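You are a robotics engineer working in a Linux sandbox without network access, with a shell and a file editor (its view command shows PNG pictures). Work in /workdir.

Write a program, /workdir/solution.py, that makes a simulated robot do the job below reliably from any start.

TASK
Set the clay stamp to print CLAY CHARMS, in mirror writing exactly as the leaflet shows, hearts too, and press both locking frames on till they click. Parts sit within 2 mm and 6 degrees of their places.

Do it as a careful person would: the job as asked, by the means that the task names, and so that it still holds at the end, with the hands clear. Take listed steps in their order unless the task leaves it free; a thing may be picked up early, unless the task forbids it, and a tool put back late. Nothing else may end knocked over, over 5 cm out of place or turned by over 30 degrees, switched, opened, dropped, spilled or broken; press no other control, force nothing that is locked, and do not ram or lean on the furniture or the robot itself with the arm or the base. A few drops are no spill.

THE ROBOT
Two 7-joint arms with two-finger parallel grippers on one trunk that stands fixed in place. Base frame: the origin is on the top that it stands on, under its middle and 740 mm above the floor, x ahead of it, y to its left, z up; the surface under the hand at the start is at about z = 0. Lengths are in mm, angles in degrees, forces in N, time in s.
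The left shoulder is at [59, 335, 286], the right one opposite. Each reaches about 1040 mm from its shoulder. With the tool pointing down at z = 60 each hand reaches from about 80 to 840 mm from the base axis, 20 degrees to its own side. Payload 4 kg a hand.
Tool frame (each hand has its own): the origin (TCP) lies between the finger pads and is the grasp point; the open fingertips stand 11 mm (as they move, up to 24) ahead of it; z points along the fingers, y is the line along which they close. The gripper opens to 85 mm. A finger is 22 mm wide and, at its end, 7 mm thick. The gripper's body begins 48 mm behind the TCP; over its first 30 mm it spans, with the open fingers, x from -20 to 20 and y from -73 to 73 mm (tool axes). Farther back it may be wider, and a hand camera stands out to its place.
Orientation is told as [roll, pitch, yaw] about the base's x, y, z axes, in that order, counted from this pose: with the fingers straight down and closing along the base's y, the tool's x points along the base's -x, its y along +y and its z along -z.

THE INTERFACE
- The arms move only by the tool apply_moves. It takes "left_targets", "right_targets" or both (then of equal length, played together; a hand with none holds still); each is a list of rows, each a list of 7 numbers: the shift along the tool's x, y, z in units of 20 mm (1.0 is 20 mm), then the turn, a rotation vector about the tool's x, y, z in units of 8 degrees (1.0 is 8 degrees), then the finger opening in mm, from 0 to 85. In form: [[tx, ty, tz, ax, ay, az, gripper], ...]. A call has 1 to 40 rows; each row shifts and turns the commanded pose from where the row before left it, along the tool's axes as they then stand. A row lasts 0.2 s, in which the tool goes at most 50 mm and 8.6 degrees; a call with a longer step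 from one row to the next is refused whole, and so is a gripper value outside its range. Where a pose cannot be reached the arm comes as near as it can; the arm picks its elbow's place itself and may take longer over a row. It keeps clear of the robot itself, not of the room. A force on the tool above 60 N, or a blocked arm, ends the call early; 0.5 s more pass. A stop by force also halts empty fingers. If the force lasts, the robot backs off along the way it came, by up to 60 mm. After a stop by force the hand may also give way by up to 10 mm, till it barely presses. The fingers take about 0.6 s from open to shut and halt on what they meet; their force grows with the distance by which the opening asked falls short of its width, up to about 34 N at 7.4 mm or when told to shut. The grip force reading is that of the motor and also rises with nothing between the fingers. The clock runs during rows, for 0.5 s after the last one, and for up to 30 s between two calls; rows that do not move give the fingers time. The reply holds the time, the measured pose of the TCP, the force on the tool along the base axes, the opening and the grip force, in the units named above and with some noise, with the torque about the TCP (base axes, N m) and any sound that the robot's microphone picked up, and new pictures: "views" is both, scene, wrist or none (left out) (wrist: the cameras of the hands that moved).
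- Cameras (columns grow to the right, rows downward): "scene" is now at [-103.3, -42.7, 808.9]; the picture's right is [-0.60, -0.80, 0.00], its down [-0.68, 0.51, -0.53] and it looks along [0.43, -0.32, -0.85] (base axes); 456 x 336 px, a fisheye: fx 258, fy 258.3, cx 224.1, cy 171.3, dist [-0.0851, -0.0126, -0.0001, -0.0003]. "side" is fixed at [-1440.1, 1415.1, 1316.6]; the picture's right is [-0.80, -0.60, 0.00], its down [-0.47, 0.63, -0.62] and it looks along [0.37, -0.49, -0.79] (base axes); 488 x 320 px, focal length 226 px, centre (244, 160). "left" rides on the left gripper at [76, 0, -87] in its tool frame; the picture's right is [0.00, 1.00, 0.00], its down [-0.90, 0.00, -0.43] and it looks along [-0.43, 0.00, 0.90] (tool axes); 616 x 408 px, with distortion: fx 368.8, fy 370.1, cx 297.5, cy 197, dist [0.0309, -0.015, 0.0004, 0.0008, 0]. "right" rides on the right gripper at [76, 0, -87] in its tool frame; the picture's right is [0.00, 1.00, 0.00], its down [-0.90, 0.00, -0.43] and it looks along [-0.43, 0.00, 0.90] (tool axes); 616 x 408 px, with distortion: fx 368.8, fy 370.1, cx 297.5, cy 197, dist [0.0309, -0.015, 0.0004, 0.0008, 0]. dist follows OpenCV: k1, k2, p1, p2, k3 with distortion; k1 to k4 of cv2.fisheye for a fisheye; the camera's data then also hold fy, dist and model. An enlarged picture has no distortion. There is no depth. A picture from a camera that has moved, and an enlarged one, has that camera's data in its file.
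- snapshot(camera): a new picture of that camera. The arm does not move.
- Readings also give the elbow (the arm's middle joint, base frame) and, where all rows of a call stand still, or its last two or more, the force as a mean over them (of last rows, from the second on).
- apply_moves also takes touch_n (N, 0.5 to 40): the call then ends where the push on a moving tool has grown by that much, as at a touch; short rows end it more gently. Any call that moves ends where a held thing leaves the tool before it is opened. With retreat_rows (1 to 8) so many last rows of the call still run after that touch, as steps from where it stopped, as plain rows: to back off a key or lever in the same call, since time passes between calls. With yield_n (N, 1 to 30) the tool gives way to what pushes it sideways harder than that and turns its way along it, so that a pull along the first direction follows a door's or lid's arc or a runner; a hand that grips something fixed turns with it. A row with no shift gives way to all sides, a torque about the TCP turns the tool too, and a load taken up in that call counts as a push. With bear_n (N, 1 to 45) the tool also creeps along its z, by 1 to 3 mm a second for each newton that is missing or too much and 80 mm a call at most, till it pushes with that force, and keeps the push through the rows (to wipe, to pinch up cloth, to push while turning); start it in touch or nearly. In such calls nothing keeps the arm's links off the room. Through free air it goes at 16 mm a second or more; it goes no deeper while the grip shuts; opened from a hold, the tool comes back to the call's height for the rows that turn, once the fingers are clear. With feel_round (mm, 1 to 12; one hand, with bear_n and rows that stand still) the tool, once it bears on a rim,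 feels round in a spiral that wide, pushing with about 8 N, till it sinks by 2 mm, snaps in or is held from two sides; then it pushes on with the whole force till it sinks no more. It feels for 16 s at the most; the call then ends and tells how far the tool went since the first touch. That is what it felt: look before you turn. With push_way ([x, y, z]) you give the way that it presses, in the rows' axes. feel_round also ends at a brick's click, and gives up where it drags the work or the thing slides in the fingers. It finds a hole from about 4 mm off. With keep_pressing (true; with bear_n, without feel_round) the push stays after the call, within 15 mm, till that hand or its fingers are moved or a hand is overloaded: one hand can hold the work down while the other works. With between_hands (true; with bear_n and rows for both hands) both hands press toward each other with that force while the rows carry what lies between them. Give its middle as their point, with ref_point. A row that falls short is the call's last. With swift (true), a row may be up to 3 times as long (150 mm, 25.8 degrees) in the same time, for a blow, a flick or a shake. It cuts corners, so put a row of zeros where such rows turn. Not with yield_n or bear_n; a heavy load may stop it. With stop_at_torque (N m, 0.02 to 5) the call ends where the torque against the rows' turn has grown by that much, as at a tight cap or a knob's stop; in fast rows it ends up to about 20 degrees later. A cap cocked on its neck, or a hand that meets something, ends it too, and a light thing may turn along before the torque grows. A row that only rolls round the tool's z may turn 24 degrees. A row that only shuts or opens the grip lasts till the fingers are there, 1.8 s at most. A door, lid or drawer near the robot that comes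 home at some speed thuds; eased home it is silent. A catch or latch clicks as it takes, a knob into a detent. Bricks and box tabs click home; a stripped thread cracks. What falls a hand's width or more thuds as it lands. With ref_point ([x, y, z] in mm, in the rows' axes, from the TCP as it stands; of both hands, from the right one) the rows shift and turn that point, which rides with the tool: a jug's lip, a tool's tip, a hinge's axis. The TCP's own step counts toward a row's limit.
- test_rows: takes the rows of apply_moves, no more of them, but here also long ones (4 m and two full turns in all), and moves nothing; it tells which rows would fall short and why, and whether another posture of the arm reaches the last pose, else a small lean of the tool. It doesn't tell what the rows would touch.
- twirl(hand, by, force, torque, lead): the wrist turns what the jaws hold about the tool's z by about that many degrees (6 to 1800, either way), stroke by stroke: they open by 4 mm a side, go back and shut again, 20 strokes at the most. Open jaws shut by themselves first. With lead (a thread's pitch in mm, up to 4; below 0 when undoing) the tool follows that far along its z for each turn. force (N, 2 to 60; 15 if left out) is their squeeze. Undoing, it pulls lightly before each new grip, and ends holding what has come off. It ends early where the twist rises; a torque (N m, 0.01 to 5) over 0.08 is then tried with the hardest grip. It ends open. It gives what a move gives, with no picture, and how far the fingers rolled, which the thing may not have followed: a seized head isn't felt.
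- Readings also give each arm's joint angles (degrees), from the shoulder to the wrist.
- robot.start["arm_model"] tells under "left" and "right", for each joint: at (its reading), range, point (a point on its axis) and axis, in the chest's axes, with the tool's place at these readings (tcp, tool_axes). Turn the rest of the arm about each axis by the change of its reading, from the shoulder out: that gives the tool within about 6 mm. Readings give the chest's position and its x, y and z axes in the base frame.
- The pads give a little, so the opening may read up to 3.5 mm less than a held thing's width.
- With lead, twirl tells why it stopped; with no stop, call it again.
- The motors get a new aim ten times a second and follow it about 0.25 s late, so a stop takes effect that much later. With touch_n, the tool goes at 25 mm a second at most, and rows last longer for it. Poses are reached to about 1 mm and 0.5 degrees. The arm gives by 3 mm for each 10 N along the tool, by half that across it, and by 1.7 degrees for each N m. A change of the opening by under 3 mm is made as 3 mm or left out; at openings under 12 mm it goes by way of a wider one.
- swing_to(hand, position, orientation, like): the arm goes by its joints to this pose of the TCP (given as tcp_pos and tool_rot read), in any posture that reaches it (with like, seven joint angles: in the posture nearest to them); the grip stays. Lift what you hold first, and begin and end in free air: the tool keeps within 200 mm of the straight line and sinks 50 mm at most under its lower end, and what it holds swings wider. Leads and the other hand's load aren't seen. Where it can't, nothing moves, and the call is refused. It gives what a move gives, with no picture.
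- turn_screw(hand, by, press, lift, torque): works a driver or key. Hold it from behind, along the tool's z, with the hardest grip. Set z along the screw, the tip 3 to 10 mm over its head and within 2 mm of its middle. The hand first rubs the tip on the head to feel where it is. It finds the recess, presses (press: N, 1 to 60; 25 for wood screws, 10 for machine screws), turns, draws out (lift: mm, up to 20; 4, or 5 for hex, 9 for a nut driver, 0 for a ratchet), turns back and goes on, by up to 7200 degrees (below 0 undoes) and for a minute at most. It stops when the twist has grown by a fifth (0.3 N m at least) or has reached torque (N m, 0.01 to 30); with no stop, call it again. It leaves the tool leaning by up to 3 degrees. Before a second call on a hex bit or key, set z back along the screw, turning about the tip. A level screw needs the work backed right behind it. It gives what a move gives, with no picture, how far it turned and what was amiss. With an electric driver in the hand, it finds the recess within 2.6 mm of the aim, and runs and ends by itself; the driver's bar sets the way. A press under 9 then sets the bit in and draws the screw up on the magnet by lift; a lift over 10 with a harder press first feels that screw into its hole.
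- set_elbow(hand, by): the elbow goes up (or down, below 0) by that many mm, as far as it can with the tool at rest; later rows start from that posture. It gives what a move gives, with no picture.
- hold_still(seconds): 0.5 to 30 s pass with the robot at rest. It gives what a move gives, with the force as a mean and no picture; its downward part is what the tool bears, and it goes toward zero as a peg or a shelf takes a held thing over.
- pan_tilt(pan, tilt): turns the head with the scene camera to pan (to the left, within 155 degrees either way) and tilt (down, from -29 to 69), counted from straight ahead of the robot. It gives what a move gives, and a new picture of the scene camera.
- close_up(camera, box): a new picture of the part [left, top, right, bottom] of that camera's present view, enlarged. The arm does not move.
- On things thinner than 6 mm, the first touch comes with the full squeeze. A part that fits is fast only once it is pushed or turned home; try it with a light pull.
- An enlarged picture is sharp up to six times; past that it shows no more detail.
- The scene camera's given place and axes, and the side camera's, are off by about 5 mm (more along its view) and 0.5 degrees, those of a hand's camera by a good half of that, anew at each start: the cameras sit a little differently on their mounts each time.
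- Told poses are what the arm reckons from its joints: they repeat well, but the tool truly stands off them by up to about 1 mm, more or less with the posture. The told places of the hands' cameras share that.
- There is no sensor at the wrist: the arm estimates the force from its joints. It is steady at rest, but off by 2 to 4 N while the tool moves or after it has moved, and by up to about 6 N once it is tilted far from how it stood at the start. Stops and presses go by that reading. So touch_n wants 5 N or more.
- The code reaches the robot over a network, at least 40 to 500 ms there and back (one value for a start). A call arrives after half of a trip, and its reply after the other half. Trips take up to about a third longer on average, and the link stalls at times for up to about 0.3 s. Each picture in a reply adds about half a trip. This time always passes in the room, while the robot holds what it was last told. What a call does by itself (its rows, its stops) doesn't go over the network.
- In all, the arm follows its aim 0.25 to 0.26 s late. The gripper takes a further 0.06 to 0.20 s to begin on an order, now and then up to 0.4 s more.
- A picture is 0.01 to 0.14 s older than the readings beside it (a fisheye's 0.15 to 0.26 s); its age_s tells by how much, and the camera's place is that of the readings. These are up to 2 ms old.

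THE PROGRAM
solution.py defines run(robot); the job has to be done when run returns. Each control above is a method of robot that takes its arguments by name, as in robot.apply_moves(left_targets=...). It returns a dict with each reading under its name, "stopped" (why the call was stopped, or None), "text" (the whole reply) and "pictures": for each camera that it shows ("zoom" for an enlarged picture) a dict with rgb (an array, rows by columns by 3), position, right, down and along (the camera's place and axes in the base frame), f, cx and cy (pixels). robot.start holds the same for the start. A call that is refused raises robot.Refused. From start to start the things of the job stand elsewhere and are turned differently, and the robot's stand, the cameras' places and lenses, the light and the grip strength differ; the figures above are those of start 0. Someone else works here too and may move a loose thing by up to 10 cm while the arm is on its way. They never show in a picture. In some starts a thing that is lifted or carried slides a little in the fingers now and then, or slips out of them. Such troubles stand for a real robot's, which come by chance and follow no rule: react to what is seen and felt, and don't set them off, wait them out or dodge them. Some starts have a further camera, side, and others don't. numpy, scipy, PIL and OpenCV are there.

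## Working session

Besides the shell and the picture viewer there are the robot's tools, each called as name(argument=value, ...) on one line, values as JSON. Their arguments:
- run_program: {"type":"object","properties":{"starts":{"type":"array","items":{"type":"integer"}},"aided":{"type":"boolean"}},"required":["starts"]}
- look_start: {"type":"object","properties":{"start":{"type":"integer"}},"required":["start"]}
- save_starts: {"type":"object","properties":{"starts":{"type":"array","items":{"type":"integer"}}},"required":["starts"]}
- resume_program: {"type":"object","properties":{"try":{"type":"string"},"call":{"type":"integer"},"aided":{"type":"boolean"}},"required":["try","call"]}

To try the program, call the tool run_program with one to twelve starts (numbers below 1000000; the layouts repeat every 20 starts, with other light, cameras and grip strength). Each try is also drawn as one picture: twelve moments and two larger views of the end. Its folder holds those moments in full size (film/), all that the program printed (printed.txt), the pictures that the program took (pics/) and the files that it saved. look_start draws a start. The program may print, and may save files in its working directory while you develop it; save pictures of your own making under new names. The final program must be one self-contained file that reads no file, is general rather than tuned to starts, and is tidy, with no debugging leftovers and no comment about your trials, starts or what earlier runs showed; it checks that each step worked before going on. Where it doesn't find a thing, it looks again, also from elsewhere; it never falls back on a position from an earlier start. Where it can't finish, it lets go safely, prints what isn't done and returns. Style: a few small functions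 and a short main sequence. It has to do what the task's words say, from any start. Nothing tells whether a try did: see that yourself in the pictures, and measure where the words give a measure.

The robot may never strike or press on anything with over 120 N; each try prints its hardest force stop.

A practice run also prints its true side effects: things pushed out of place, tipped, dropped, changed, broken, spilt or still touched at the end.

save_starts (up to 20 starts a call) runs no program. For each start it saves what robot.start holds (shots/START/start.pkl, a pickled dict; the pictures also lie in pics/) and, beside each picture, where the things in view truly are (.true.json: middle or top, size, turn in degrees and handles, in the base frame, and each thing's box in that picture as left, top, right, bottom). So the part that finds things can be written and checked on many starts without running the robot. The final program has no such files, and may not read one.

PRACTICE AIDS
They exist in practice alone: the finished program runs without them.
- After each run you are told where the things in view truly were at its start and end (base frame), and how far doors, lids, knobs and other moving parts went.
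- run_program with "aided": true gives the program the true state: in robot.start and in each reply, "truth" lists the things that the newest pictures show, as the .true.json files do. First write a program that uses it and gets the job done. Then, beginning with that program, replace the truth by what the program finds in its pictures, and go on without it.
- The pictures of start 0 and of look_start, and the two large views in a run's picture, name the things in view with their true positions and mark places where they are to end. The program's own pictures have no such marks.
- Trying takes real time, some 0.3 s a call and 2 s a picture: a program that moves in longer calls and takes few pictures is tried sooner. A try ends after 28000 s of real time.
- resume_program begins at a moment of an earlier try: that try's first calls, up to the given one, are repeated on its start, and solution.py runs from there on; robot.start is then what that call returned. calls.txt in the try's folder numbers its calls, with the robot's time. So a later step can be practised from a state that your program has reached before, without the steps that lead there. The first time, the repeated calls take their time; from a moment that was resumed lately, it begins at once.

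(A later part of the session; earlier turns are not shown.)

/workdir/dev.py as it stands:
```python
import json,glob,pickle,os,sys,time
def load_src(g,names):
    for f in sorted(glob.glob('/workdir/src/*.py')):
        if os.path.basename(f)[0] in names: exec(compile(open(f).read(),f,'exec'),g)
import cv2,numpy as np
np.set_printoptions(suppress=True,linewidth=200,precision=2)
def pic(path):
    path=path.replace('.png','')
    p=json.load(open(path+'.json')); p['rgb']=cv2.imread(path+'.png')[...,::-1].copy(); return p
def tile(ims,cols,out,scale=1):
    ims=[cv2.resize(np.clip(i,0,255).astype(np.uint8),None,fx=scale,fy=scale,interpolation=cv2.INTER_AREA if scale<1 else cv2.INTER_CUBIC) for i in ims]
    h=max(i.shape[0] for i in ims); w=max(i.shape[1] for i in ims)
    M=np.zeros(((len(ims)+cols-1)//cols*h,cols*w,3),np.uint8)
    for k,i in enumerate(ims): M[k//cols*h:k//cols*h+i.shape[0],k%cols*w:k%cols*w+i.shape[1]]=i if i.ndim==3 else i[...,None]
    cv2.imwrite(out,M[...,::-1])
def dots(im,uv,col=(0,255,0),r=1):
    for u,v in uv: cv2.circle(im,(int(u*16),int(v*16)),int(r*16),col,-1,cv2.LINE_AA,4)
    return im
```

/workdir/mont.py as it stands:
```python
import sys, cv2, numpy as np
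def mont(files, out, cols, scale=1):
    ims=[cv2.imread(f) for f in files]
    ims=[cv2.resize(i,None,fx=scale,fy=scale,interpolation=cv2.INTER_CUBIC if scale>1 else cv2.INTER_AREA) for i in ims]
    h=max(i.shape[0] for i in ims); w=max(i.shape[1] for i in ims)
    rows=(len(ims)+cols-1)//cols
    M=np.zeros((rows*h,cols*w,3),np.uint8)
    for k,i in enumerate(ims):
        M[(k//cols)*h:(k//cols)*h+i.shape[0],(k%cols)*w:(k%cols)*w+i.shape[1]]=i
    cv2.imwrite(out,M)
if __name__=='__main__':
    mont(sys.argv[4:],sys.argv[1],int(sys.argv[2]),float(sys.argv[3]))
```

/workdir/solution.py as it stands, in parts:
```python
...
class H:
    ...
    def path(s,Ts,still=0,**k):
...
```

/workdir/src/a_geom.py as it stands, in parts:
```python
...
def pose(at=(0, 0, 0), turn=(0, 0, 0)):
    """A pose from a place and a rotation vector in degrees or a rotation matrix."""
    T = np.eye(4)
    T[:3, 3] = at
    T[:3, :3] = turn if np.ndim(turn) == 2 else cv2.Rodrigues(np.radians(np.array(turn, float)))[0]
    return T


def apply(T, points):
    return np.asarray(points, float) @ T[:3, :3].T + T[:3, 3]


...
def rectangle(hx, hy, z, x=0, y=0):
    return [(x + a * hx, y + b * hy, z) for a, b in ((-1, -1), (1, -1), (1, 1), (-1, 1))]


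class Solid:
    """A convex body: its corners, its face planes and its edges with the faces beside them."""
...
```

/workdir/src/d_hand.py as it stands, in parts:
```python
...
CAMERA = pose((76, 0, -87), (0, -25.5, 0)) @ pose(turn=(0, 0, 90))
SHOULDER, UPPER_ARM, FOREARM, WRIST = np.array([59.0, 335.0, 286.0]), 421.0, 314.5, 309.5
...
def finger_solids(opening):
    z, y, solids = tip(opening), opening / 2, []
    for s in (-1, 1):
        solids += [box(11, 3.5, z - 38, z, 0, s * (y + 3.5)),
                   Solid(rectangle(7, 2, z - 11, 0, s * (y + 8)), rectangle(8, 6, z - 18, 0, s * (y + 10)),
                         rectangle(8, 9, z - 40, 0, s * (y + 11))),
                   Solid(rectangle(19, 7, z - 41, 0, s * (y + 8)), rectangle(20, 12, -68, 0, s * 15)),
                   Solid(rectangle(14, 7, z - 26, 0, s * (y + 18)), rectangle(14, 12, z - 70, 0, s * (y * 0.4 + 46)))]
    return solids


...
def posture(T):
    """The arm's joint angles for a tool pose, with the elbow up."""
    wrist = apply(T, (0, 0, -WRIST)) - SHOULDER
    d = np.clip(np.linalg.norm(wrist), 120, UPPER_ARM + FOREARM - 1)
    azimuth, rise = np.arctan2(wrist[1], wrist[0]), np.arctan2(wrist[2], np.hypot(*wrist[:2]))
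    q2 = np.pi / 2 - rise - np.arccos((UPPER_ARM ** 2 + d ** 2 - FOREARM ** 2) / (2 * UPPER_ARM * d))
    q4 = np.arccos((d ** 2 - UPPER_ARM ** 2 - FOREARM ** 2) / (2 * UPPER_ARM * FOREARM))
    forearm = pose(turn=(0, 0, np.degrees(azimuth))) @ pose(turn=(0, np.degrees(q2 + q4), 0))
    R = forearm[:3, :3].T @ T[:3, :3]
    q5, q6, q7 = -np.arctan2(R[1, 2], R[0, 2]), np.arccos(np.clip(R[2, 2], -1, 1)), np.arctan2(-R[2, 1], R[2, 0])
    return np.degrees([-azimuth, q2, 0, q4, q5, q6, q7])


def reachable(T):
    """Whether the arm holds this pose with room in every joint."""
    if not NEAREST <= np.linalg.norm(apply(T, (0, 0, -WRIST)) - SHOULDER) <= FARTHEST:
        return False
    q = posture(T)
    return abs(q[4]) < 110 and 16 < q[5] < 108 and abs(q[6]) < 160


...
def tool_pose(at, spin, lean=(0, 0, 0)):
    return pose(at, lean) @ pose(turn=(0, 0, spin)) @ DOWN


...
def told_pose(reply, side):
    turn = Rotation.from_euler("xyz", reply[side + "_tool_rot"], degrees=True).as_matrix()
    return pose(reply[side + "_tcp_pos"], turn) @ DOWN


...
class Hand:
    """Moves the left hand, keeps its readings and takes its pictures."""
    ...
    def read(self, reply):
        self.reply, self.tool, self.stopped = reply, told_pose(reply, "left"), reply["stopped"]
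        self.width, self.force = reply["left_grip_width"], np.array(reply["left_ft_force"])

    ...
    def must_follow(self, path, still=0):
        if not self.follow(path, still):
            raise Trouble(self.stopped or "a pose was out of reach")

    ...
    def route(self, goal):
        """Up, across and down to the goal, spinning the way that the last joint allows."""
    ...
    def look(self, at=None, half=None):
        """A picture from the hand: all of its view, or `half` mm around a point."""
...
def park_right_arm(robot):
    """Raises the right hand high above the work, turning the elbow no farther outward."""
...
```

View /workdir/m1.png

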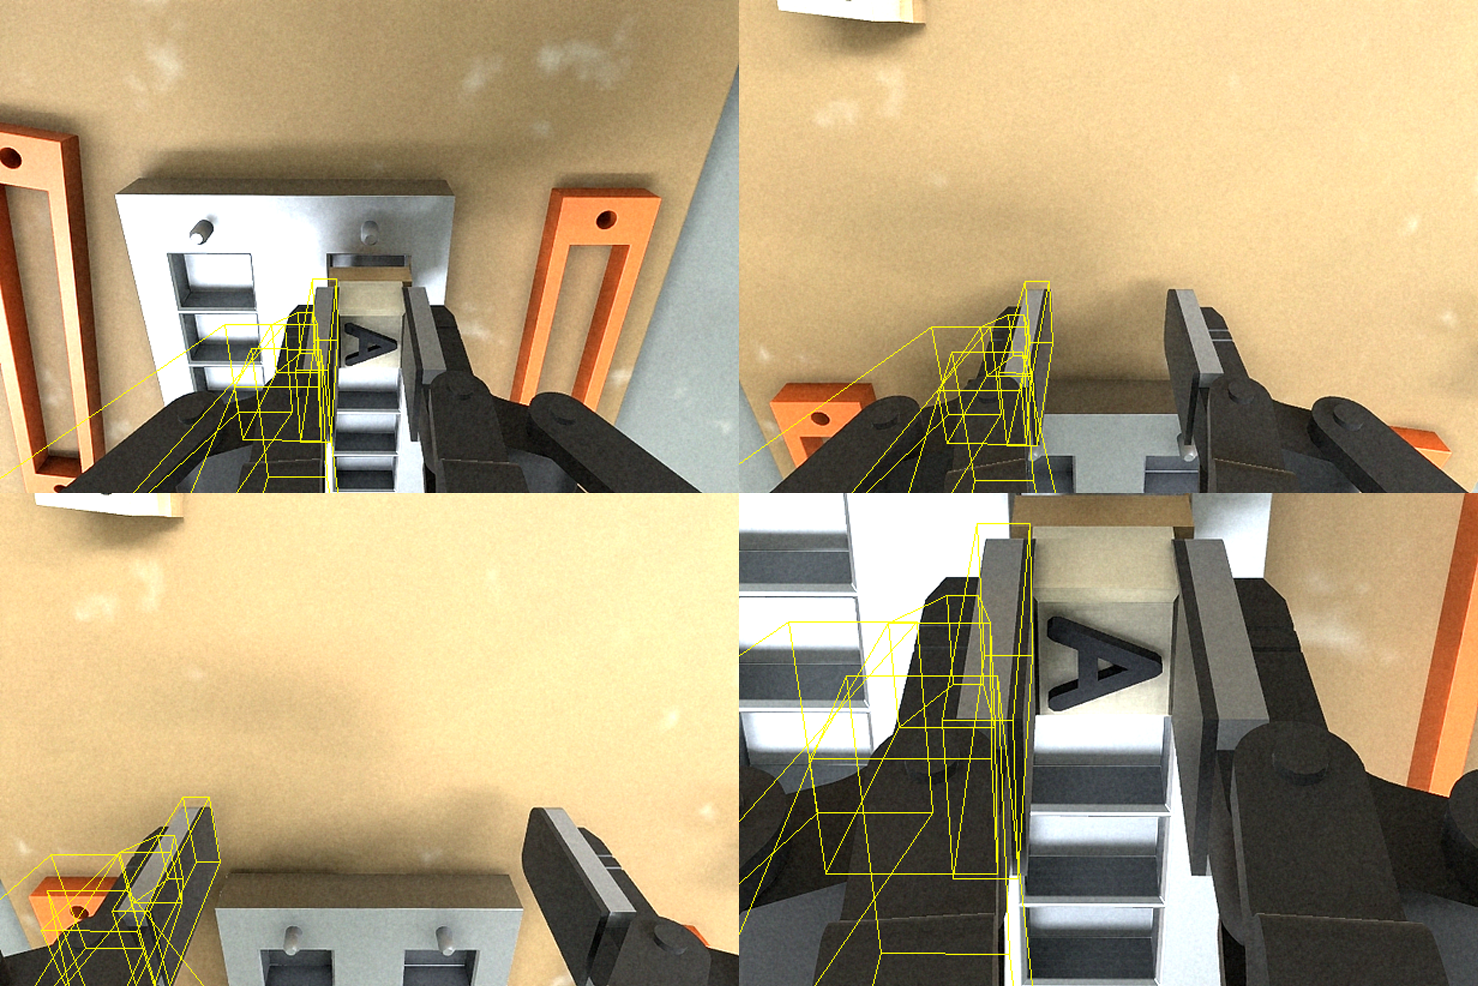

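```bash
cd /workdir && cat solution.py; cat t5.py t6.py; ls runs/*/pics | head -150; cat shots/1/pics/000_left.true.json | head -c 3000
```

```text
import itertools

import cv2
import numpy as np
from scipy.optimize import least_squares
from scipy.spatial import ConvexHull
from scipy.spatial.transform import Rotation


# ---------------------------------------------------------------- poses (4 x 4, mm and degrees)

def pose(at=(0, 0, 0), turn=(0, 0, 0)):
    """A pose from a place and a rotation vector in degrees or a rotation matrix."""
    T = np.eye(4)
    T[:3, 3] = at
    T[:3, :3] = turn if np.ndim(turn) == 2 else cv2.Rodrigues(np.radians(np.array(turn, float)))[0]
    return T


def apply(T, points):
    return np.asarray(points, float) @ T[:3, :3].T + T[:3, 3]


def twist(A, B):
    """The shift and the turn that lead from A to B, in A's axes."""
    D = np.linalg.inv(A) @ B
    return np.r_[D[:3, 3], Rotation.from_matrix(D[:3, :3]).as_rotvec(degrees=True)]


def gap(A, B):
    d = twist(A, B)
    return np.linalg.norm(d[:3]), np.linalg.norm(d[3:])


def raised(T, dz):
    return pose((0, 0, dz)) @ T


def heading(T):
    return np.degrees(np.arctan2(T[1, 0] - T[0, 1], T[0, 0] + T[1, 1]))


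def tilt(T):
    return np.degrees(np.arccos(np.clip(T[2, 2], -1, 1)))


def level(T, z):
    return pose((T[0, 3], T[1, 3], z), (0, 0, heading(T)))


def rectangle(hx, hy, z, x=0, y=0):
    return [(x + a * hx, y + b * hy, z) for a, b in ((-1, -1), (1, -1), (1, 1), (-1, 1))]


class Solid:
    """A convex body: its corners, its face planes and its edges with the faces beside them."""

    def __init__(self, *rings):
        self.corners = np.array(list(itertools.chain(*rings)), float)
        self.planes = np.unique(ConvexHull(self.corners).equations.round(6), axis=0)
        on = np.abs(self.corners @ self.planes[:, :3].T + self.planes[:, 3]) < 1e-3
        self.edges = [(self.corners[i], self.corners[j])
                      for i, j in itertools.combinations(range(len(on)), 2) if (on[i] & on[j]).sum() == 2]

    def distance(self, points):
        """How far the points lie outside (a lower bound), negative inside."""
        return (points @ self.planes[:, :3].T + self.planes[:, 3]).max(-1)

    def hides(self, points, eye, margin=-0.03):
        """Which of the points the body, grown by the margin, hides from the eye."""
        start = points @ self.planes[:, :3].T + self.planes[:, 3] - margin
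        slope = (eye - points) @ self.planes[:, :3].T
        cross = -start / np.where(np.abs(slope) < 1e-9, 1e-9, slope)
        enter = np.where(slope < 0, cross, 0).max(1)
        leave = np.where(slope >= 0, cross, 1).min(1)
        return np.maximum(enter, 0) < np.minimum(leave, 1)


def box(hx, hy, z0, z1, x=0, y=0):
    return Solid(rectangle(hx, hy, z0, x, y), rectangle(hx, hy, z1, x, y))


def loop(points):
    return list(zip(points, points[1:] + points[:1]))


class Shape:
    """What a part looks like: sample points on its edges, and the solids that hide them."""

    def __init__(self, edges, solids, spacing):
        self.solids, points, ways = solids, [], []
        for a, b in np.array(edges, float):
            length = np.linalg.norm(b - a)
            n = int(length / spacing + 0.3)
            points += [a + (b - a) * (i + 1) / (n + 1) for i in range(n)]
            ways += [(b - a) / length] * n
        self.points, self.ways = np.array(points), np.array(ways)
PARK=[85.20438077855692, -53.85266424058715, -74.1332706152713]
DOWN=np.diag([-1.,1,-1])
def told(o,side='left'): return pose(o[side+'_tcp_pos'],Rotation.from_euler('xyz',o[side+'_tool_rot'],degrees=True).as_matrix()@DOWN)
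def tool(x,y,z,yaw=0,lean=(0,0,0)): return pose((x,y,z),lean)@pose(turn=(0,0,yaw))@pose(turn=DOWN)
class H:
    def __init__(s,robot): s.r=robot; s.o=robot.start; s.T=told(s.o); s.g=85; s.yaw=0
    def path(s,Ts,still=0,**k):
        rows=[]
        for T in Ts:
            d=twist(s.T,T); rows.append([*(d[:3]/20),*(d[3:]/8),s.g]); s.T=T
        rows+=[[0]*6+[s.g]]*still
        for i in range(0,len(rows),40):
            s.o=s.r.apply_moves(left_targets=[[float(x) for x in r] for r in rows[i:i+40]],**k)
        o=s.o; err=twist(s.T,told(o))
        extra=[l for l in o['text'].split('\n') if not l.startswith(('left_','right_','chest','head','t:'))]
        print('t',o['t'],np.round(told(o)[:3,3],1),'err',err.round(2),'q',o['left_joint angles'],'elb',o['left_elbow'],'F',o['left_ft_force'],'w',o['left_grip_width'],o['stopped'],extra)
        if o['stopped'] or np.abs(err).max()>4: s.T=told(o)
        return o
    def go(s,x,y,z,yaw,step=45,**k):
        p0=s.T[:3,3].copy(); p=np.array([x,y,z]); n=int(max(1,np.ceil(np.linalg.norm(p-p0)/step),np.ceil(abs(yaw-s.yaw)/8)))
        Ts=[tool(*(p0+(p-p0)*i/n),s.yaw+(yaw-s.yaw)*i/n) for i in range(1,n+1)]; s.yaw=yaw
        return s.path(Ts,**k)
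def run(robot):
    np.set_printoptions(suppress=True,linewidth=200)
    import copy
    robot.swing_to(hand='right',position=[629,-227,918],orientation=PARK,like=[0,8,-12,35,0,50,145.6])
    h=H(robot)
    for a in [(470,-40,110,0),(470,-40,110,90),(470,-40,110,180)]:
        h.go(*a); h.path([],still=2); robot.close_up(camera='left',box=[0,0,616,408])
    for a in [(200,-90,100,180),(130,60,100,90),(690,40,100,90),(600,-120,100,270),(470,-40,100,180),(340,-40,100,0)]:
        h.go(*a)
    for g in (0,19,34,85):
        h.g=g; h.go(340,-40,42,0,still=3); h.go(340,-40,10,0,step=2,touch_n=5); h.path([],still=2); h.go(340,-40,50,0)
        robot.close_up(camera='left',box=[0,0,616,408])
    h.g=32; h.go(605,52,80,2,still=2); robot.close_up(camera='left',box=[200,170,400,303])
    h.go(605,52,46,2,step=15,still=1); h.g=0; h.path([],still=3); h.go(605,52,90,2)
    robot.close_up(camera='left',box=[0,0,616,408])
    h.go(528.75,-66,90,180); h.go(528.75,-66,68,180,still=2)
    robot.close_up(camera='left',box=[0,0,616,408]); robot.close_up(camera='left',box=[170,220,450,408])
    h.go(528.75,-66,48,180,step=2,touch_n=6); h.path([],still=2)
    robot.close_up(camera='left',box=[170,220,450,408])
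    h.g=30; h.path([],still=2); h.go(528.75,-66,90,180); robot.close_up(camera='left',box=[0,0,616,408])
from dev import *
load_src(globals(),'abc')
P='runs/006_start0/pics/'
I=np.eye(4); T0=pose((470,-40,9)); obs=[]
for n in ['005','009','012']:
    v=View(pic(P+n+'_zoom'),I)
    T,q=fit([v],PLATE,T0,[8,6,4,3,2],free=(50,50,3,.3,.3,3)); T,q=fit([v],PLATE,T,[1.5,1,1,.7,.7]); print(twist(T0,T),q)
    obs.append((v.told,np.linalg.inv(v.told)@T))
def res(x):
    M=pose(x[:3],x[3:6]); Pl=pose((x[6],x[7],9),(0,0,x[8]))
    return np.concatenate([twist(Pl,t@M@c)/[.3,.3,.3,.15,.15,.15] for t,c in obs]+[x[:6]/[3,3,3,.4,.4,.4]])
r=least_squares(res,np.r_[np.zeros(6),470,-40,0]); print(r.x,r.fun)
M=pose(r.x[:3],r.x[3:6]); M0=np.load('M0.npy'); print(twist(I,M0))
CAM=pose((76,0,-87),np.array([[0,1,0],[-0.9026,0,-0.4303],[-0.4303,0,0.9026]]).T)
v=View(pic(P+'049_zoom'),M); T,q=fit([v],STAMP,pose((605,52,9),(0,0,2)),[2,1.5,1,.7,.5,.4]); print('A',T[:3,3],heading(T),tilt(T),q)
G=np.linalg.inv(pose((604.3,52.7,46.7),(0,0,2))@pose(turn=(0,180,0)))@T
ims=[]
for n in ['053','057','058','062','065']:
    v=View(pic(P+n+'_zoom'),M); tool=v.told@np.linalg.inv(CAM)
    w=19 if n!='065' else 30
    bl=[(tool,box(11,3.5,-14,24.5,0,s*(w/2+3.5))) for s in (-1,1)]
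    S0=tool@G if n!='065' else pose((528.75,-66,17),(0,0,180))
    S,q=fit([v],STAMP,S0,[2,1.5,1,.7,.5,.4],free=(3,3,3,3,3,3),blinds=[(tool,box(11,3.5,-14,24.5,0,s*(w/2+4.5))) for s in (-1,1)])
    Pl,q2=fit([v],PLATE,T0,[3,2,1.5,1,.7,.5],free=(5,5,2,.3,.3,3),blinds=bl+[(S,STAMP_BULK)])
    print(n,'in hand',twist(S0,S),round(q,2),'plate',twist(T0,Pl),round(q2,2),'to pocket',twist(Pl@pose((58.75,-26,8),(0,0,180)),S))
    im=v.rgb.astype(np.uint8).copy(); dots(im,visible_edges(v,STAMP,S)[1]); dots(im,visible_edges(v,PLATE,Pl,bl)[1],(255,0,0))
    for T_,b in bl:
        for e in b.edges: cv2.line(im,*[tuple(int(x) for x in v.project(apply(T_,p))) for p in e],(255,255,0),1)
    ims.append(im)
tile(ims[1:],2,'m1.png',1.4)
from dev import *
load_src(globals(),'abcd')
print(CAMERA)
for T,q in [(tool_pose((470,-40,110),90),[37.8, 43.9, -7.4, 79.5, 6.1, 57.1, 43.4]),(tool_pose((528.8,-65.2,90),180),[38.9, 52.3, -2.5, 65.0, 2.3, 62.6, -41.9]),(pose((743.3,4.3,300.7),Rotation.from_euler('xyz',[0,-49.4,-88.5],degrees=True).as_matrix())@DOWN,[6.0, 61.6, -7.4, 26.0, -42.2, 83.5, -99.0])]:
    print(posture(T),q)
M=pose((-3.2,-1.2,-2.2),(.16,-.1,-.1)); ims=[]
for n,w in (('057',19),('040',34),('046',85),('058',19)):
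    v=View(pic('runs/006_start0/pics/'+n+'_zoom'),M); tool=v.told@np.linalg.inv(CAMERA); im=np.clip(v.rgb*1.8,0,255).astype(np.uint8).copy()
    for b in finger_solids(w)[:4]:
        for e in b.edges: cv2.line(im,*[tuple(int(x) for x in v.project(apply(tool,p))) for p in e],(255,255,0),1)
    ims.append(im)
tile(ims,2,'m1.png',1.2)
v=View(pic('runs/005_start0/pics/028_left'),M)
print(v.locate([(60,10),(150,95),(210,98),(280,50)],0), v.locate([(155,78),(295,10),(60,0)],60),v.locate([(155,78),(295,10),(60,0)],80))
runs/002_start1/pics:
000_left.json
000_left.png
000_right.json
000_right.png
000_scene.json
000_scene.png

runs/003_start0/pics:
000_left.json
000_left.png
000_right.json
000_right.png
000_scene.json
000_scene.png
000_side.json
000_side.png
004_left.json
004_left.png
004_scene.json
004_scene.png
005_zoom.json
005_zoom.png
006_zoom.json
006_zoom.png
007_zoom.json
007_zoom.png
008_zoom.json
008_zoom.png
009_zoom.json
009_zoom.png
010_scene.json
010_scene.png
011_zoom.json
011_zoom.png
013_left.json
013_left.png
014_zoom.json
014_zoom.png
015_left.json
015_left.png

runs/004_start0/pics:
000_left.json
000_left.png
000_right.json
000_right.png
000_scene.json
000_scene.png
000_side.json
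000_side.png
003_left.json
003_left.png
004_zoom.json
004_zoom.png
005_zoom.json
005_zoom.png
006_zoom.json
006_zoom.png
007_zoom.json
007_zoom.png
008_zoom.json
008_zoom.png
009_zoom.json
009_zoom.png
012_left.json
012_left.png
013_zoom.json
013_zoom.png
016_left.json
016_left.png
017_zoom.json
017_zoom.png
020_left.json
020_left.png
021_zoom.json
021_zoom.png

runs/005_start0/pics:
000_left.json
000_left.png
000_right.json
000_right.png
000_scene.json
000_scene.png
000_side.json
000_side.png
004_left.json
004_left.png
005_zoom.json
005_zoom.png
006_zoom.json
006_zoom.png
007_zoom.json
007_zoom.png
008_zoom.json
008_zoom.png
009_zoom.json
009_zoom.png
012_left.json
012_left.png
013_zoom.json
013_zoom.png
014_zoom.json
014_zoom.png
015_zoom.json
015_zoom.png
018_left.json
018_left.png
019_zoom.json
019_zoom.png
020_zoom.json
020_zoom.png
024_left.json
024_left.png
025_zoom.json
025_zoom.png
028_left.json
028_left.png
029_zoom.json
029_zoom.png
034_left.json
034_left.png
035_zoom.json
035_zoom.png
039_left.json
039_left.png
040_zoom.json
040_zoom.png
043_left.json
043_left.png
044_zoom.json
044_zoom.png
047_left.json
047_left.png
048_zoom.json
048_zoom.png
050_left.json
050_left.png
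051_zoom.json
051_zoom.png
054_left.json
054_left.png
055_zoom.json
055_zoom.png

runs/006_start0/pics:
000_left.json
000_left.png
000_right.json
{"time_s": 0.0, "things": [{"name": "steel stamp plate", "centre": [471.0, -43.0, 22.0], "size": [180.0, 104.0, 26.0], "yaw": -180.0, "tilt": 0, "foot_top_z": [9.0, 35.0], "box": [40, 44, 175, 205]}, {"name": "heart stamp", "centre": [692.0, 4.0, 23.0], "size": [20.0, 25.0, 28.0], "yaw": 23.0, "tilt": 0, "foot_top_z": [9.0, 37.0], "box": [173, 275, 196, 302]}, {"name": "letter c stamp", "centre": [350.0, 78.0, 23.0], "size": [20.0, 25.0, 28.0], "yaw": -133.0, "tilt": 0, "foot_top_z": [9.0, 37.0], "box": [194, -7, 229, 30]}, {"name": "letter l stamp", "centre": [293.0, 133.0, 18.0], "size": [20.0, 25.0, 28.0], "yaw": -21.0, "tilt": 45, "foot_top_z": [-1.0, 37.0]}, {"name": "letter y stamp", "centre": [739.0, -32.0, 23.0], "size": [20.0, 25.0, 28.0], "yaw": -160.0, "tilt": 0, "foot_top_z": [9.0, 37.0], "box": [161, 304, 175, 325]}, {"name": "heart stamp", "centre": [145.0, 52.0, 23.0], "size": [20.0, 25.0, 28.0], "yaw": 145.0, "tilt": 0, "foot_top_z": [9.0, 37.0]}, {"name": "letter c stamp", "centre": [212.0, -147.0, 23.0], "size": [20.0, 25.0, 28.0], "yaw": 115.0, "tilt": 0, "foot_top_z": [9.0, 37.0]}, {"name": "letter h stamp", "centre": [749.0, 17.0, 23.0], "size": [20.0, 25.0, 28.0], "yaw": -159.0, "tilt": 0, "foot_top_z": [9.0, 37.0], "box": [185, 307, 209, 333]}, {"name": "letter a stamp", "centre": [595.0, -92.0, 23.0], "size": [20.0, 25.0, 28.0], "yaw": -36.0, "tilt": 0, "foot_top_z": [9.0, 37.0], "box": [80, 213, 112, 242]}, {"name": "letter r stamp", "centre": [262.0, 74.0, 23.0], "size": [20.0, 25.0, 28.0], "yaw": 92.0, "tilt": 0, "foot_top_z": [9.0, 37.0]}, {"name": "letter m stamp", "centre": [590.0, -23.0, 23.0], "size":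 [20.0, 25.0, 28.0], "yaw": -9.0, "tilt": 0, "foot_top_z": [9.0, 37.0], "box": [138, 212, 163, 238]}, {"name": "letter s stamp", "centre": [280.0, -163.0, 23.0], "size": [20.0, 25.0, 28.0], "yaw": 111.0, "tilt": 0, "foot_top_z": [9.0, 37.0]}, {"name": "locking frame", "centre": [437.0, -177.0, 14.0], "size": [174.0, 32.0, 10.0], "yaw": 165.0, "tilt": 0, "foot_top_z": [9.0, 19.0], "box": [-21, 13, 11, 175]}, {"name": "locking frame", "centre": [470.0, 67.0, 14.0], "size": [174.0, 32.0, 10.0], "yaw": -180.0, "tilt": 0, "foot_top_z": [9.0, 19.0], "box": [188, 47, 234, 199]}, {"name": "letter t stamp", "centre": [251.0, -104.0, 23.0], "size": [20.0, 25.0, 28.0], "yaw": -6.0, "tilt": 0, "foot_top_z": [9.0, 37.0]}, {"name": "stamp ware board", "centre": [471.0, -33.0, 5.0], "size": [800.0, 300.0, 9.0], "yaw": -180.0, "tilt": 0, "foot_top_z": [0.0, 9.0], "box": [-22, -16, 270, 372]}]}
```

View /workdir/start0/pics/000_scene.png

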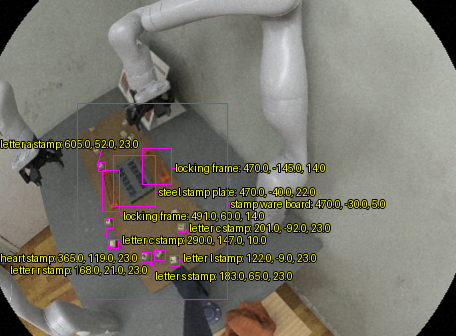

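```bash
cd /workdir && cat > lay.py <<'E'
from dev import *
def truth(s):
    out={}
    for f in glob.glob(f'shots/{s}/pics/*.true.json'):
        for t in json.load(open(f))['things']: out[(t['name'],tuple(t['centre']))]=t
    return list(out.values())
if __name__=='__main__':
    ims=[]
    for s in range(20):
        im=np.full((460,1000,3),255,np.uint8)
        for t in sorted(truth(s),key=lambda t:-t['size'][0]):
            c=t['centre'];sz=t['size']
            r=cv2.boxPoints(((c[0],210-c[1]),(sz[0],sz[1]),-t['yaw']))
            cv2.polylines(im,[r.astype(np.int32)],True,(255,0,0) if t['tilt']>3 else (0,0,0),2)
            n=t['name'].split()
            if 'stamp'==n[-1]: cv2.putText(im,(n[1].upper() if n[0]=='letter' else '*')+(str(t['tilt']) if t['tilt']>3 else ''),(int(c[0])+14,int(210-c[1])),0,0.8,(0,0,200),2)
            elif t['tilt']>2: cv2.putText(im,str(t['tilt']),(int(c[0])+14,int(210-c[1])),0,0.8,(0,0,200),2)
        cv2.putText(im,str(s),(5,30),0,1.1,(0,130,0),3); cv2.circle(im,(0,210),55,(0,0,0),2)
        ims.append(im)
    tile(ims,4,'m1.png',0.48)
E
python lay.py; python mont.py m2.png 2 1.2 runs/003_start0/pics/005_zoom.png runs/003_start0/pics/011_zoom.png runs/005_start0/pics/028_left.png runs/005_start0/pics/004_left.png
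```

```text
(no output)
```

View /workdir/m1.png

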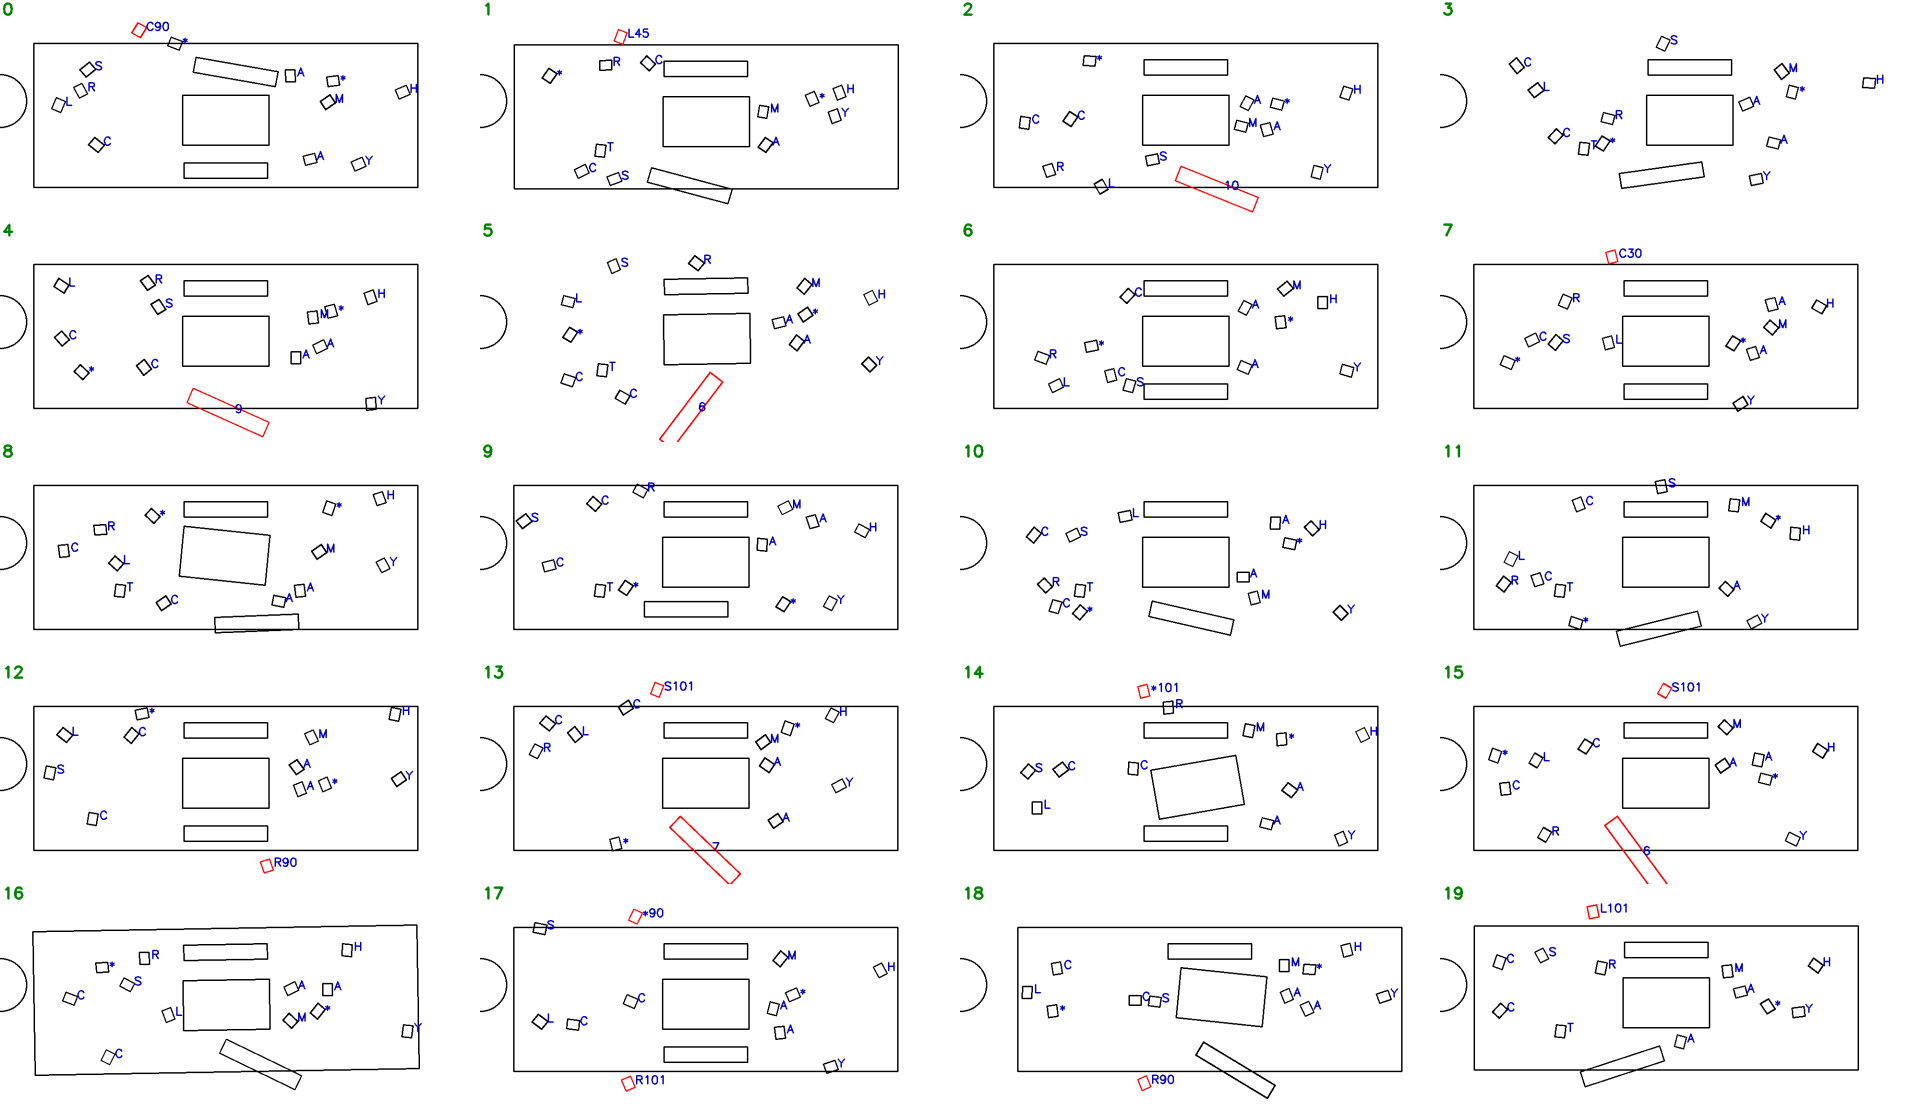

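View /workdir/m2.png

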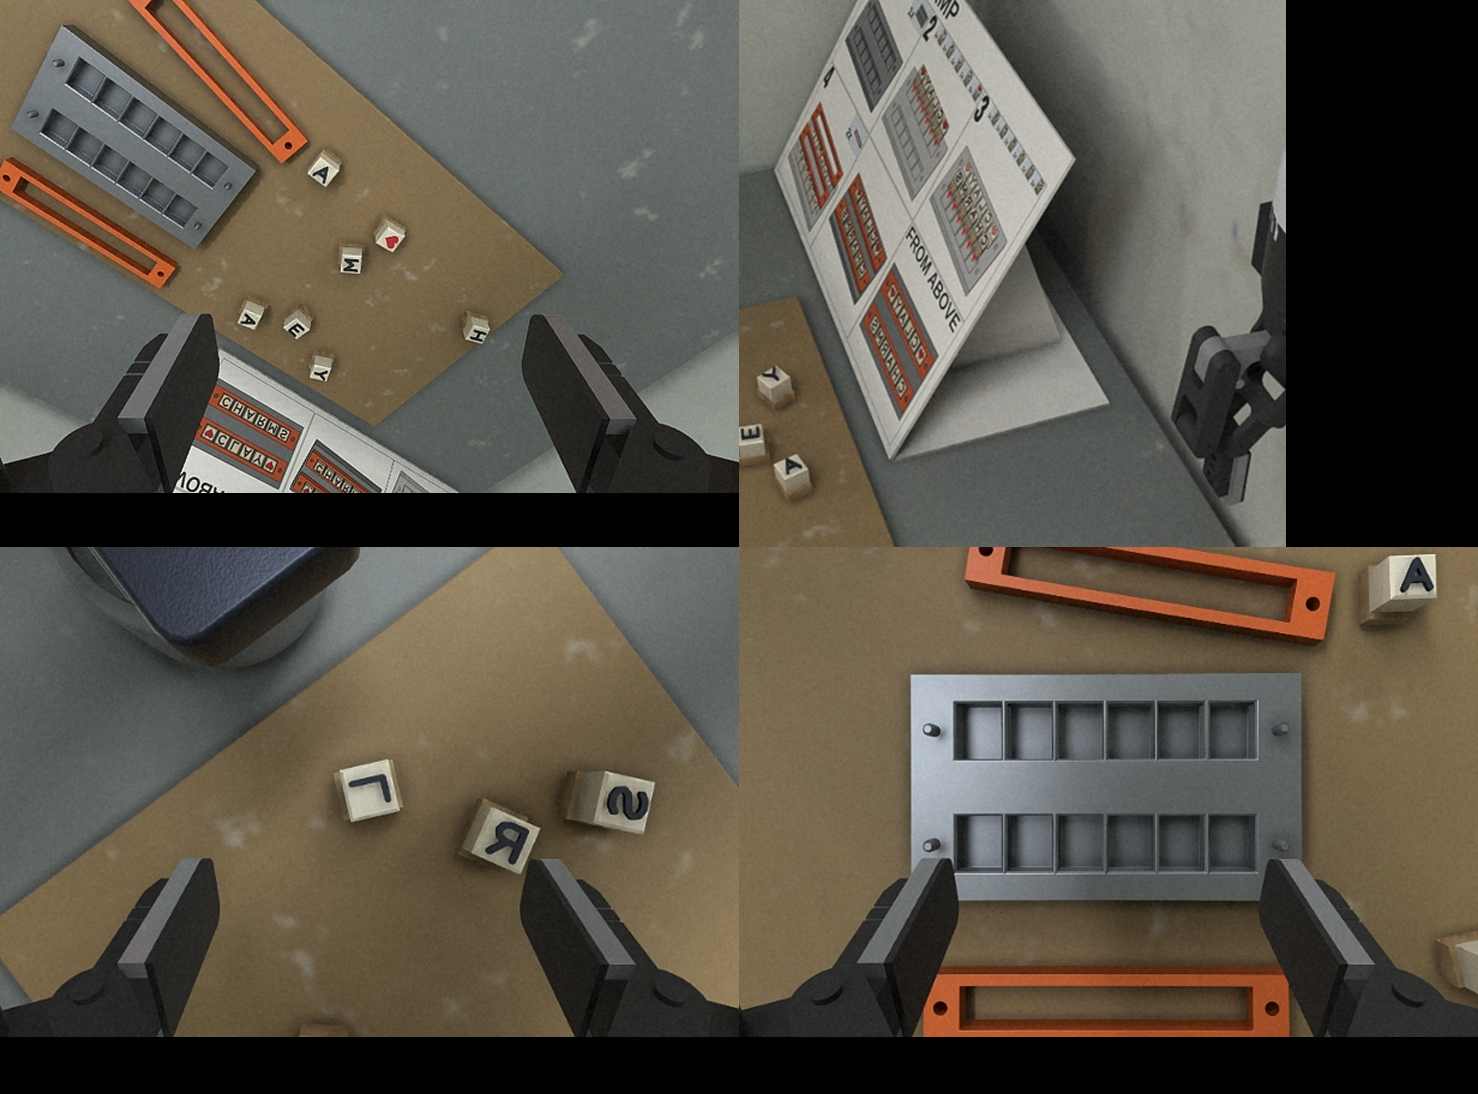

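```bash
cd /workdir && rm -f t4.pkl && df -h . | tail -1 && python - <<'E'
import re
s=open('src/d_hand.py').read()
s=s.replace("q5, q6, q7 = -np.arctan2(R[1, 2], R[0, 2])","q5, q6, q7 = np.arctan2(R[1, 2], R[0, 2])")
s=s.replace("Solid(rectangle(14, 7, z - 26, 0, s * (y + 18)), rectangle(14, 12, z - 70, 0, s * (y * 0.4 + 46)))]","Solid(rectangle(8, 7, z - 40, 0, s * (y + 27)), rectangle(8, 12, z - 80, 0, s * (y * 0.4 + 46)))]")
open('src/d_hand.py','w').write(s)
E
python - <<'E'
from dev import *
load_src(globals(),'abcd')
for s in range(20):
    st=pickle.load(open(f'shots/{s}/start.pkl','rb'))
    print(s,st['left_tcp_pos'],st['left_tool_rot'],np.round(st['left_joint angles']),np.round(posture(told_pose(st,'left'))),'R',st['right_tcp_pos'],st['right_tool_rot'],np.round(st['right_joint angles']))
print(st['arm_model']['left']['range'], st['chest position'])
def station(x,y,z,lean):
    T=tool_pose((0,0,0),180,(0,-lean,0)); return pose(np.array([x,y,z])-(T@CAMERA)[:3,3])@T
for a in [(760,-20,400,25),(530,-20,400,25),(480,-20,400,0),(310,-20,400,0),(720,-20,350,25),(800,-20,380,25),(330,-20,400,25),(150,-20,400,25)]:
    T=station(*a); print(a,T[:3,3],reachable(T),posture(T),np.linalg.norm(apply(T, (0, 0, -WRIST)) - SHOULDER))
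E
```

```text
/dev/vda        252G  1.5G   80G   2% /
0 [426.3, 172.2, 322.1] [0.0, 0.0, 0.0] [ -6.  16. -38.  88.  10.  79. 146.] [ 24.  13.   0.  89.   0.  78. 156.] R [423.8, -178.7, 277.7] [0.1, -0.1, 0.0] [ -8.  18. -40.  96.  12.  71. 146.]
1 [429.8, 163.9, 339.0] [0.0, 0.0, 0.1] [ -3.  16. -36.  85.  10.  82. 146.] [ 25.  13.   0.  85.   0.  81. 155.] R [395.1, -235.6, 313.7] [0.0, -0.1, 0.1] [-13.   8. -33.  98.   4.  75. 159.]
2 [443.0, 123.9, 275.5] [0.0, 0.0, 0.1] [  8.  22. -29.  89.  11.  73. 142.] [ 29.  19.   0.  89.   0.  72. 151.] R [414.9, -200.1, 298.3] [0.0, 0.0, 0.0] [ -6.  13. -32.  96.   7.  73. 152.]
3 [359.0, 111.4, 354.1] [0.1, 0.0, 0.0] [ 16.   9. -24.  88.   4.  83. 140.] [ 37.   9.   0.  89.   0.  83. 143.] R [424.2, -176.6, 250.5] [0.1, 0.1, 0.0] [ -8.  20. -41.  99.  14.  67. 143.]
4 [444.8, 115.4, 259.8] [0.0, 0.0, 0.0] [  6.  24. -34.  89.  14.  71. 138.] [ 30.  21.   0.  90.   0.  69. 150.] R [416.6, -194.2, 314.0] [0.0, 0.0, 0.0] [-10.  14. -39.  92.   9.  77. 150.]
5 [494.7, 224.3, 262.5] [0.0, 0.0, 0.0] [-19.  30. -52.  87.  24.  74. 145.] [ 14.  21.   0.  88.   0.  70. 166.] R [408.5, -211.7, 273.9] [0.0, -0.1, -0.1] [ -6.  13. -30. 101.   7.  69. 154.]
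6 [536.2, 87.5, 305.8] [0.0, 0.0, 0.0] [ 12.  35. -31.  63.  17.  86. 142.] [ 27.  32.   0.  63.   0.  85. 153.] R [396.2, -232.9, 301.8] [0.0, 0.0, 0.0] [-10.   9. -30. 100.   4.  73. 159.]
7 [446.5, 108.8, 313.1] [0.0, 0.0, 0.1] [  9.  22. -31.  81.  12.  80. 140.] [ 30.  19.   0.  82.   0.  79. 150.] R [524.5, -343.1, 285.8] [0.0, 0.0, 0.1] [  40.   35.   73.   84.  -34.   85. -147.]
8 [435.0, 148.6, 344.2] [0.0, 0.1, 0.0] [ -3.  19. -40.  82.  12.  84. 143.] [ 26.  15.   0.  82.  -0.  83. 154.] R [416.9, -193.7, 329.3] [0.0, 0.0, 0.0] [ -4.  12. -31.  90.   6.  79. 152.]
9 [449.2, 96.2, 276.9] [0.0, 0.1, 0.0] [ 12.  24. -28.  85.  11.  74. 139.] [ 31.  22.   0.  85.  -0.  73. 149.] R [489.7, -305.6, 332.0] [0.0, 0.0, 0.1] [  47.   26.   69.   84.  -24.   86. -159.]
10 [439.2, 136.9, 338.1] [0.0, -0.1, 0.0] [  6.  18. -30.  81.   9.  83. 145.] [ 28.  16.   0.  82.   0.  82. 152.] R [409.0, -210.4, 322.1] [0.0, 0.0, 0.0] [ -7.  11. -31.  94.   6.  77. 155.]
11 [420.5, 187.8, 345.9] [0.0, 0.1, 0.2] [-20.  18. -57.  86.  15.  84. 143.] [ 22.  11.   0.  87.  -0.  82. 158.] R [398.6, -229.7, 334.9] [0.0, 0.1, 0.0] [ -6.   7. -25.  94.   3.  79. 160.]
12 [419.6, 186.2, 350.4] [-0.1, 0.0, 0.1] [ -8.  14. -39.  86.   8.  83. 150.] [ 22.  11.   0.  87.  -0.  83. 158.] R [433.8, -150.6, 345.0] [0.0, 0.1, 0.1] [ -3.  18. -41.  82.  12.  84. 143.]
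13 [444.5, 118.6, 284.3] [0.0, 0.0, 0.0] [  5.  23. -35.  87.  13.  75. 139.] [ 29.  19.   0.  87.   0.  74. 151.] R [420.9, -184.6, 318.8] [0.0, 0.0, 0.0] [ -3.  14. -32.  91.   8.  78. 150.]
14 [424.2, 178.9, 330.6] [0.1, 0.0, 0.0] [  3.  13. -25.  88.   6.  80. 152.] [ 23.  12.   0.  88.   0.  79. 157.] R [421.4, -185.3, 264.6] [0.0, 0.0, -0.1] [ -5.  17. -34.  98.  10.  68. 148.]
15 [492.4, 230.0, 255.7] [0.0, 0.0, 0.0] [-20.  29. -51.  89.  24.  73. 146.] [ 14.  21.   0.  90.   0.  69. 166.] R [442.1, -126.9, 326.6] [0.0, 0.0, 0.0] [  1.  21. -40.  82.  14.  82. 139.]
16 [499.6, 213.6, 299.2] [0.0, 0.0, 0.0] [-23.  36. -68.  81.  33.  85. 136.] [ 15.  21.   0.  82.   0.  77. 165.] R [427.9, -169.9, 349.7] [0.0, 0.0, -0.1] [-10.  17. -45.  84.  12.  84. 144.]
17 [417.8, 193.3, 345.8] [0.0, -0.1, 0.1] [-10.  13. -39.  88.   8.  82. 150.] [ 22.  10.   0.  88.   0.  82. 158.] R [437.1, -142.1, 320.5] [0.0, 0.0, 0.0] [ -3.  20. -42.  84.  14.  80. 141.]
18 [440.8, 131.0, 306.7] [0.0, 0.0, 0.0] [  6.  20. -30.  85.  10.  78. 143.] [ 28.  17.   0.  86.   0.  77. 152.] R [386.8, -248.3, 339.1] [0.1, 0.0, 0.0] [-20.   6. -37.  96.   4.  80. 162.]
19 [477.4, 258.3, 255.2] [-0.1, 0.0, 0.0] [-12.  21. -31.  93.  11.  68. 159.] [ 10.  19.   0.  94.  -0.  68. 170.] R [428.2, -167.9, 356.4] [0.0, 0.0, 0.0] [ -9.  17. -46.  82.  12.  86. 144.]
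[[-175.0, 175.0], [-126.0, 126.0], [-175.0, 175.0], [2.0, 145.0], [-175.0, 175.0], [-117.0, 117.0], [-175.0, 175.0]] [0.2, -0.1, 285.8]
(760, -20, 400, 25) [727.89 -20.   289.03] True [ 33.41  51.84   0.    33.9   14.05  73.48 -34.95] 704.2411190876992
(530, -20, 400, 25) [497.89 -20.   289.03] True [ 49.05  24.13   0.    84.54  22.52  56.46 -59.14] 548.9399358198096
(480, -20, 400, 0) [404. -20. 313.] True [ 45.82  25.83   0.    71.93  -0.    82.24 -45.82] 598.56683001984
(310, -20, 400, 0) [234. -20. 313.] True [ 63.76  12.38   0.    91.36  -0.    76.26 -63.76] 519.501924924249
(720, -20, 350, 25) [687.89 -20.   239.03] True [ 35.48  45.98   0.    54.84  16.55  59.46 -41.45] 654.7175427203139
(800, -20, 380, 25) [767.89 -20.   269.03] False [ 31.55  61.6    0.    16.8   12.97  80.19 -31.35] 727.778275040409
(330, -20, 400, 25) [297.89 -20.   289.03] True [ 73.07  11.54   0.   102.66  27.51  61.06 -85.58] 467.0116006682201
(150, -20, 400, 25) [117.89 -20.   289.03] True [ 101.45   10.41    0.    104.11   25.73   72.55 -110.82] 459.9871074035074
```

```bash
cd /workdir && mkdir -p exp && cat > build.py <<'E'
import sys,glob,os
# usage: build.py letters [extra files...]
letters=sys.argv[1]
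out=''.join(open(f).read() for f in sorted(glob.glob('/workdir/src/*.py')) if letters=='all' or os.path.basename(f)[0] in letters)
for f in sys.argv[2:]: out+='\n\n'+open(f).read()
open('/workdir/solution.py','w').write(out)
print(len(out.splitlines()),'lines')
E
cat > exp/rec.py <<'E'
import pickle, time
class Rec:
    def __init__(s, robot):
        s.r=robot; s.Refused=robot.Refused; s.start=robot.start; s.log=[('start',{},s.strip(robot.start))]
    def strip(s,o):
        o=dict(o); o['pictures']={k:{a:b for a,b in p.items() if a!='rgb'} for k,p in o.get('pictures',{}).items()}
        return o
    def __getattr__(s,name):
        def call(**k):
            try: o=getattr(s.r,name)(**k)
            except s.Refused as e:
                s.log.append((name,k,{'refused':str(e)})); print('REFUSED',name,e); raise
            s.log.append((name,k,s.strip(o)))
            if o.get('stopped'): print('#%d stopped:'%(len(s.log)-1),o['stopped'][:110])
            return o
        return call
    def save(s): pickle.dump(s.log,open('log.pkl','wb'))
_run=run
def run(robot):
    global REC
    np.set_printoptions(suppress=True,linewidth=200,precision=1)
    REC=Rec(robot)
    try: _run(REC)
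    finally: REC.save()
E
cat > exp/collect.py <<'E'
def station(x,y,z,lean,spin=180):
    T=tool_pose((0,0,0),spin,(0,-lean,0)); return pose(np.array([x,y,z])-(T@CAMERA)[:3,3])@T
def run(robot):
    hand=Hand(robot); man=[]; T0=time.time()
    note=lambda *a: man.append((len(robot.log)-1,*a))
    park_right_arm(robot); print('parked',robot.log[-1][2]['right_tcp_pos'],robot.log[-1][2]['t'])
    things={}
    def seen():
        for t in robot.log[-1][2].get('truth',[]): things[(t['name'],tuple(np.round(np.array(t['centre'])/8)))]=t
    done=[]
    for k,(x,lean,lo,hi) in enumerate([(760,25,720,2000),(530,25,500,720),(330,25,290,500),(300,0,0,290)]):
        hand.must_follow(hand.route(station(x,-20,400,lean)),still=2)
        v=hand.look(); note('survey',k); seen()
        for t in list(things.values()):
            c=np.array(t['centre'])
            if t['size'][0]==20 and lo<=c[0]<hi and all(np.linalg.norm(c-d)>5 for d in done):
                hand.look(c,30); note('stamp',k,t); done.append(c)
        if k==0:
            robot.close_up(camera='left',box=[400,0,616,200]); note('leaflet')
    plate=[t for t in things.values() if t['size'][0]==180][0]['centre']
    for spin in (180,90,0):
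        hand.must_follow(hand.route(tool_pose((plate[0],plate[1],110),spin)),still=2); hand.look(); note('calib',spin)
    for t in things.values():
        if t['size'][0]==20 and t['tilt']>5:
            c=np.array(t['centre'])
            for spin in (90,180):
                hand.must_follow(hand.route(tool_pose((c[0],c[1],90),spin)),still=2); hand.look(c,32); note('tumbled',spin,t)
    pickle.dump((man,list(things.values())),open('man.pkl','wb'))
    print('done',hand.reply['t'],round(time.time()-T0))
E
python build.py abcd exp/collect.py exp/rec.py
```

```text
499 lines
```

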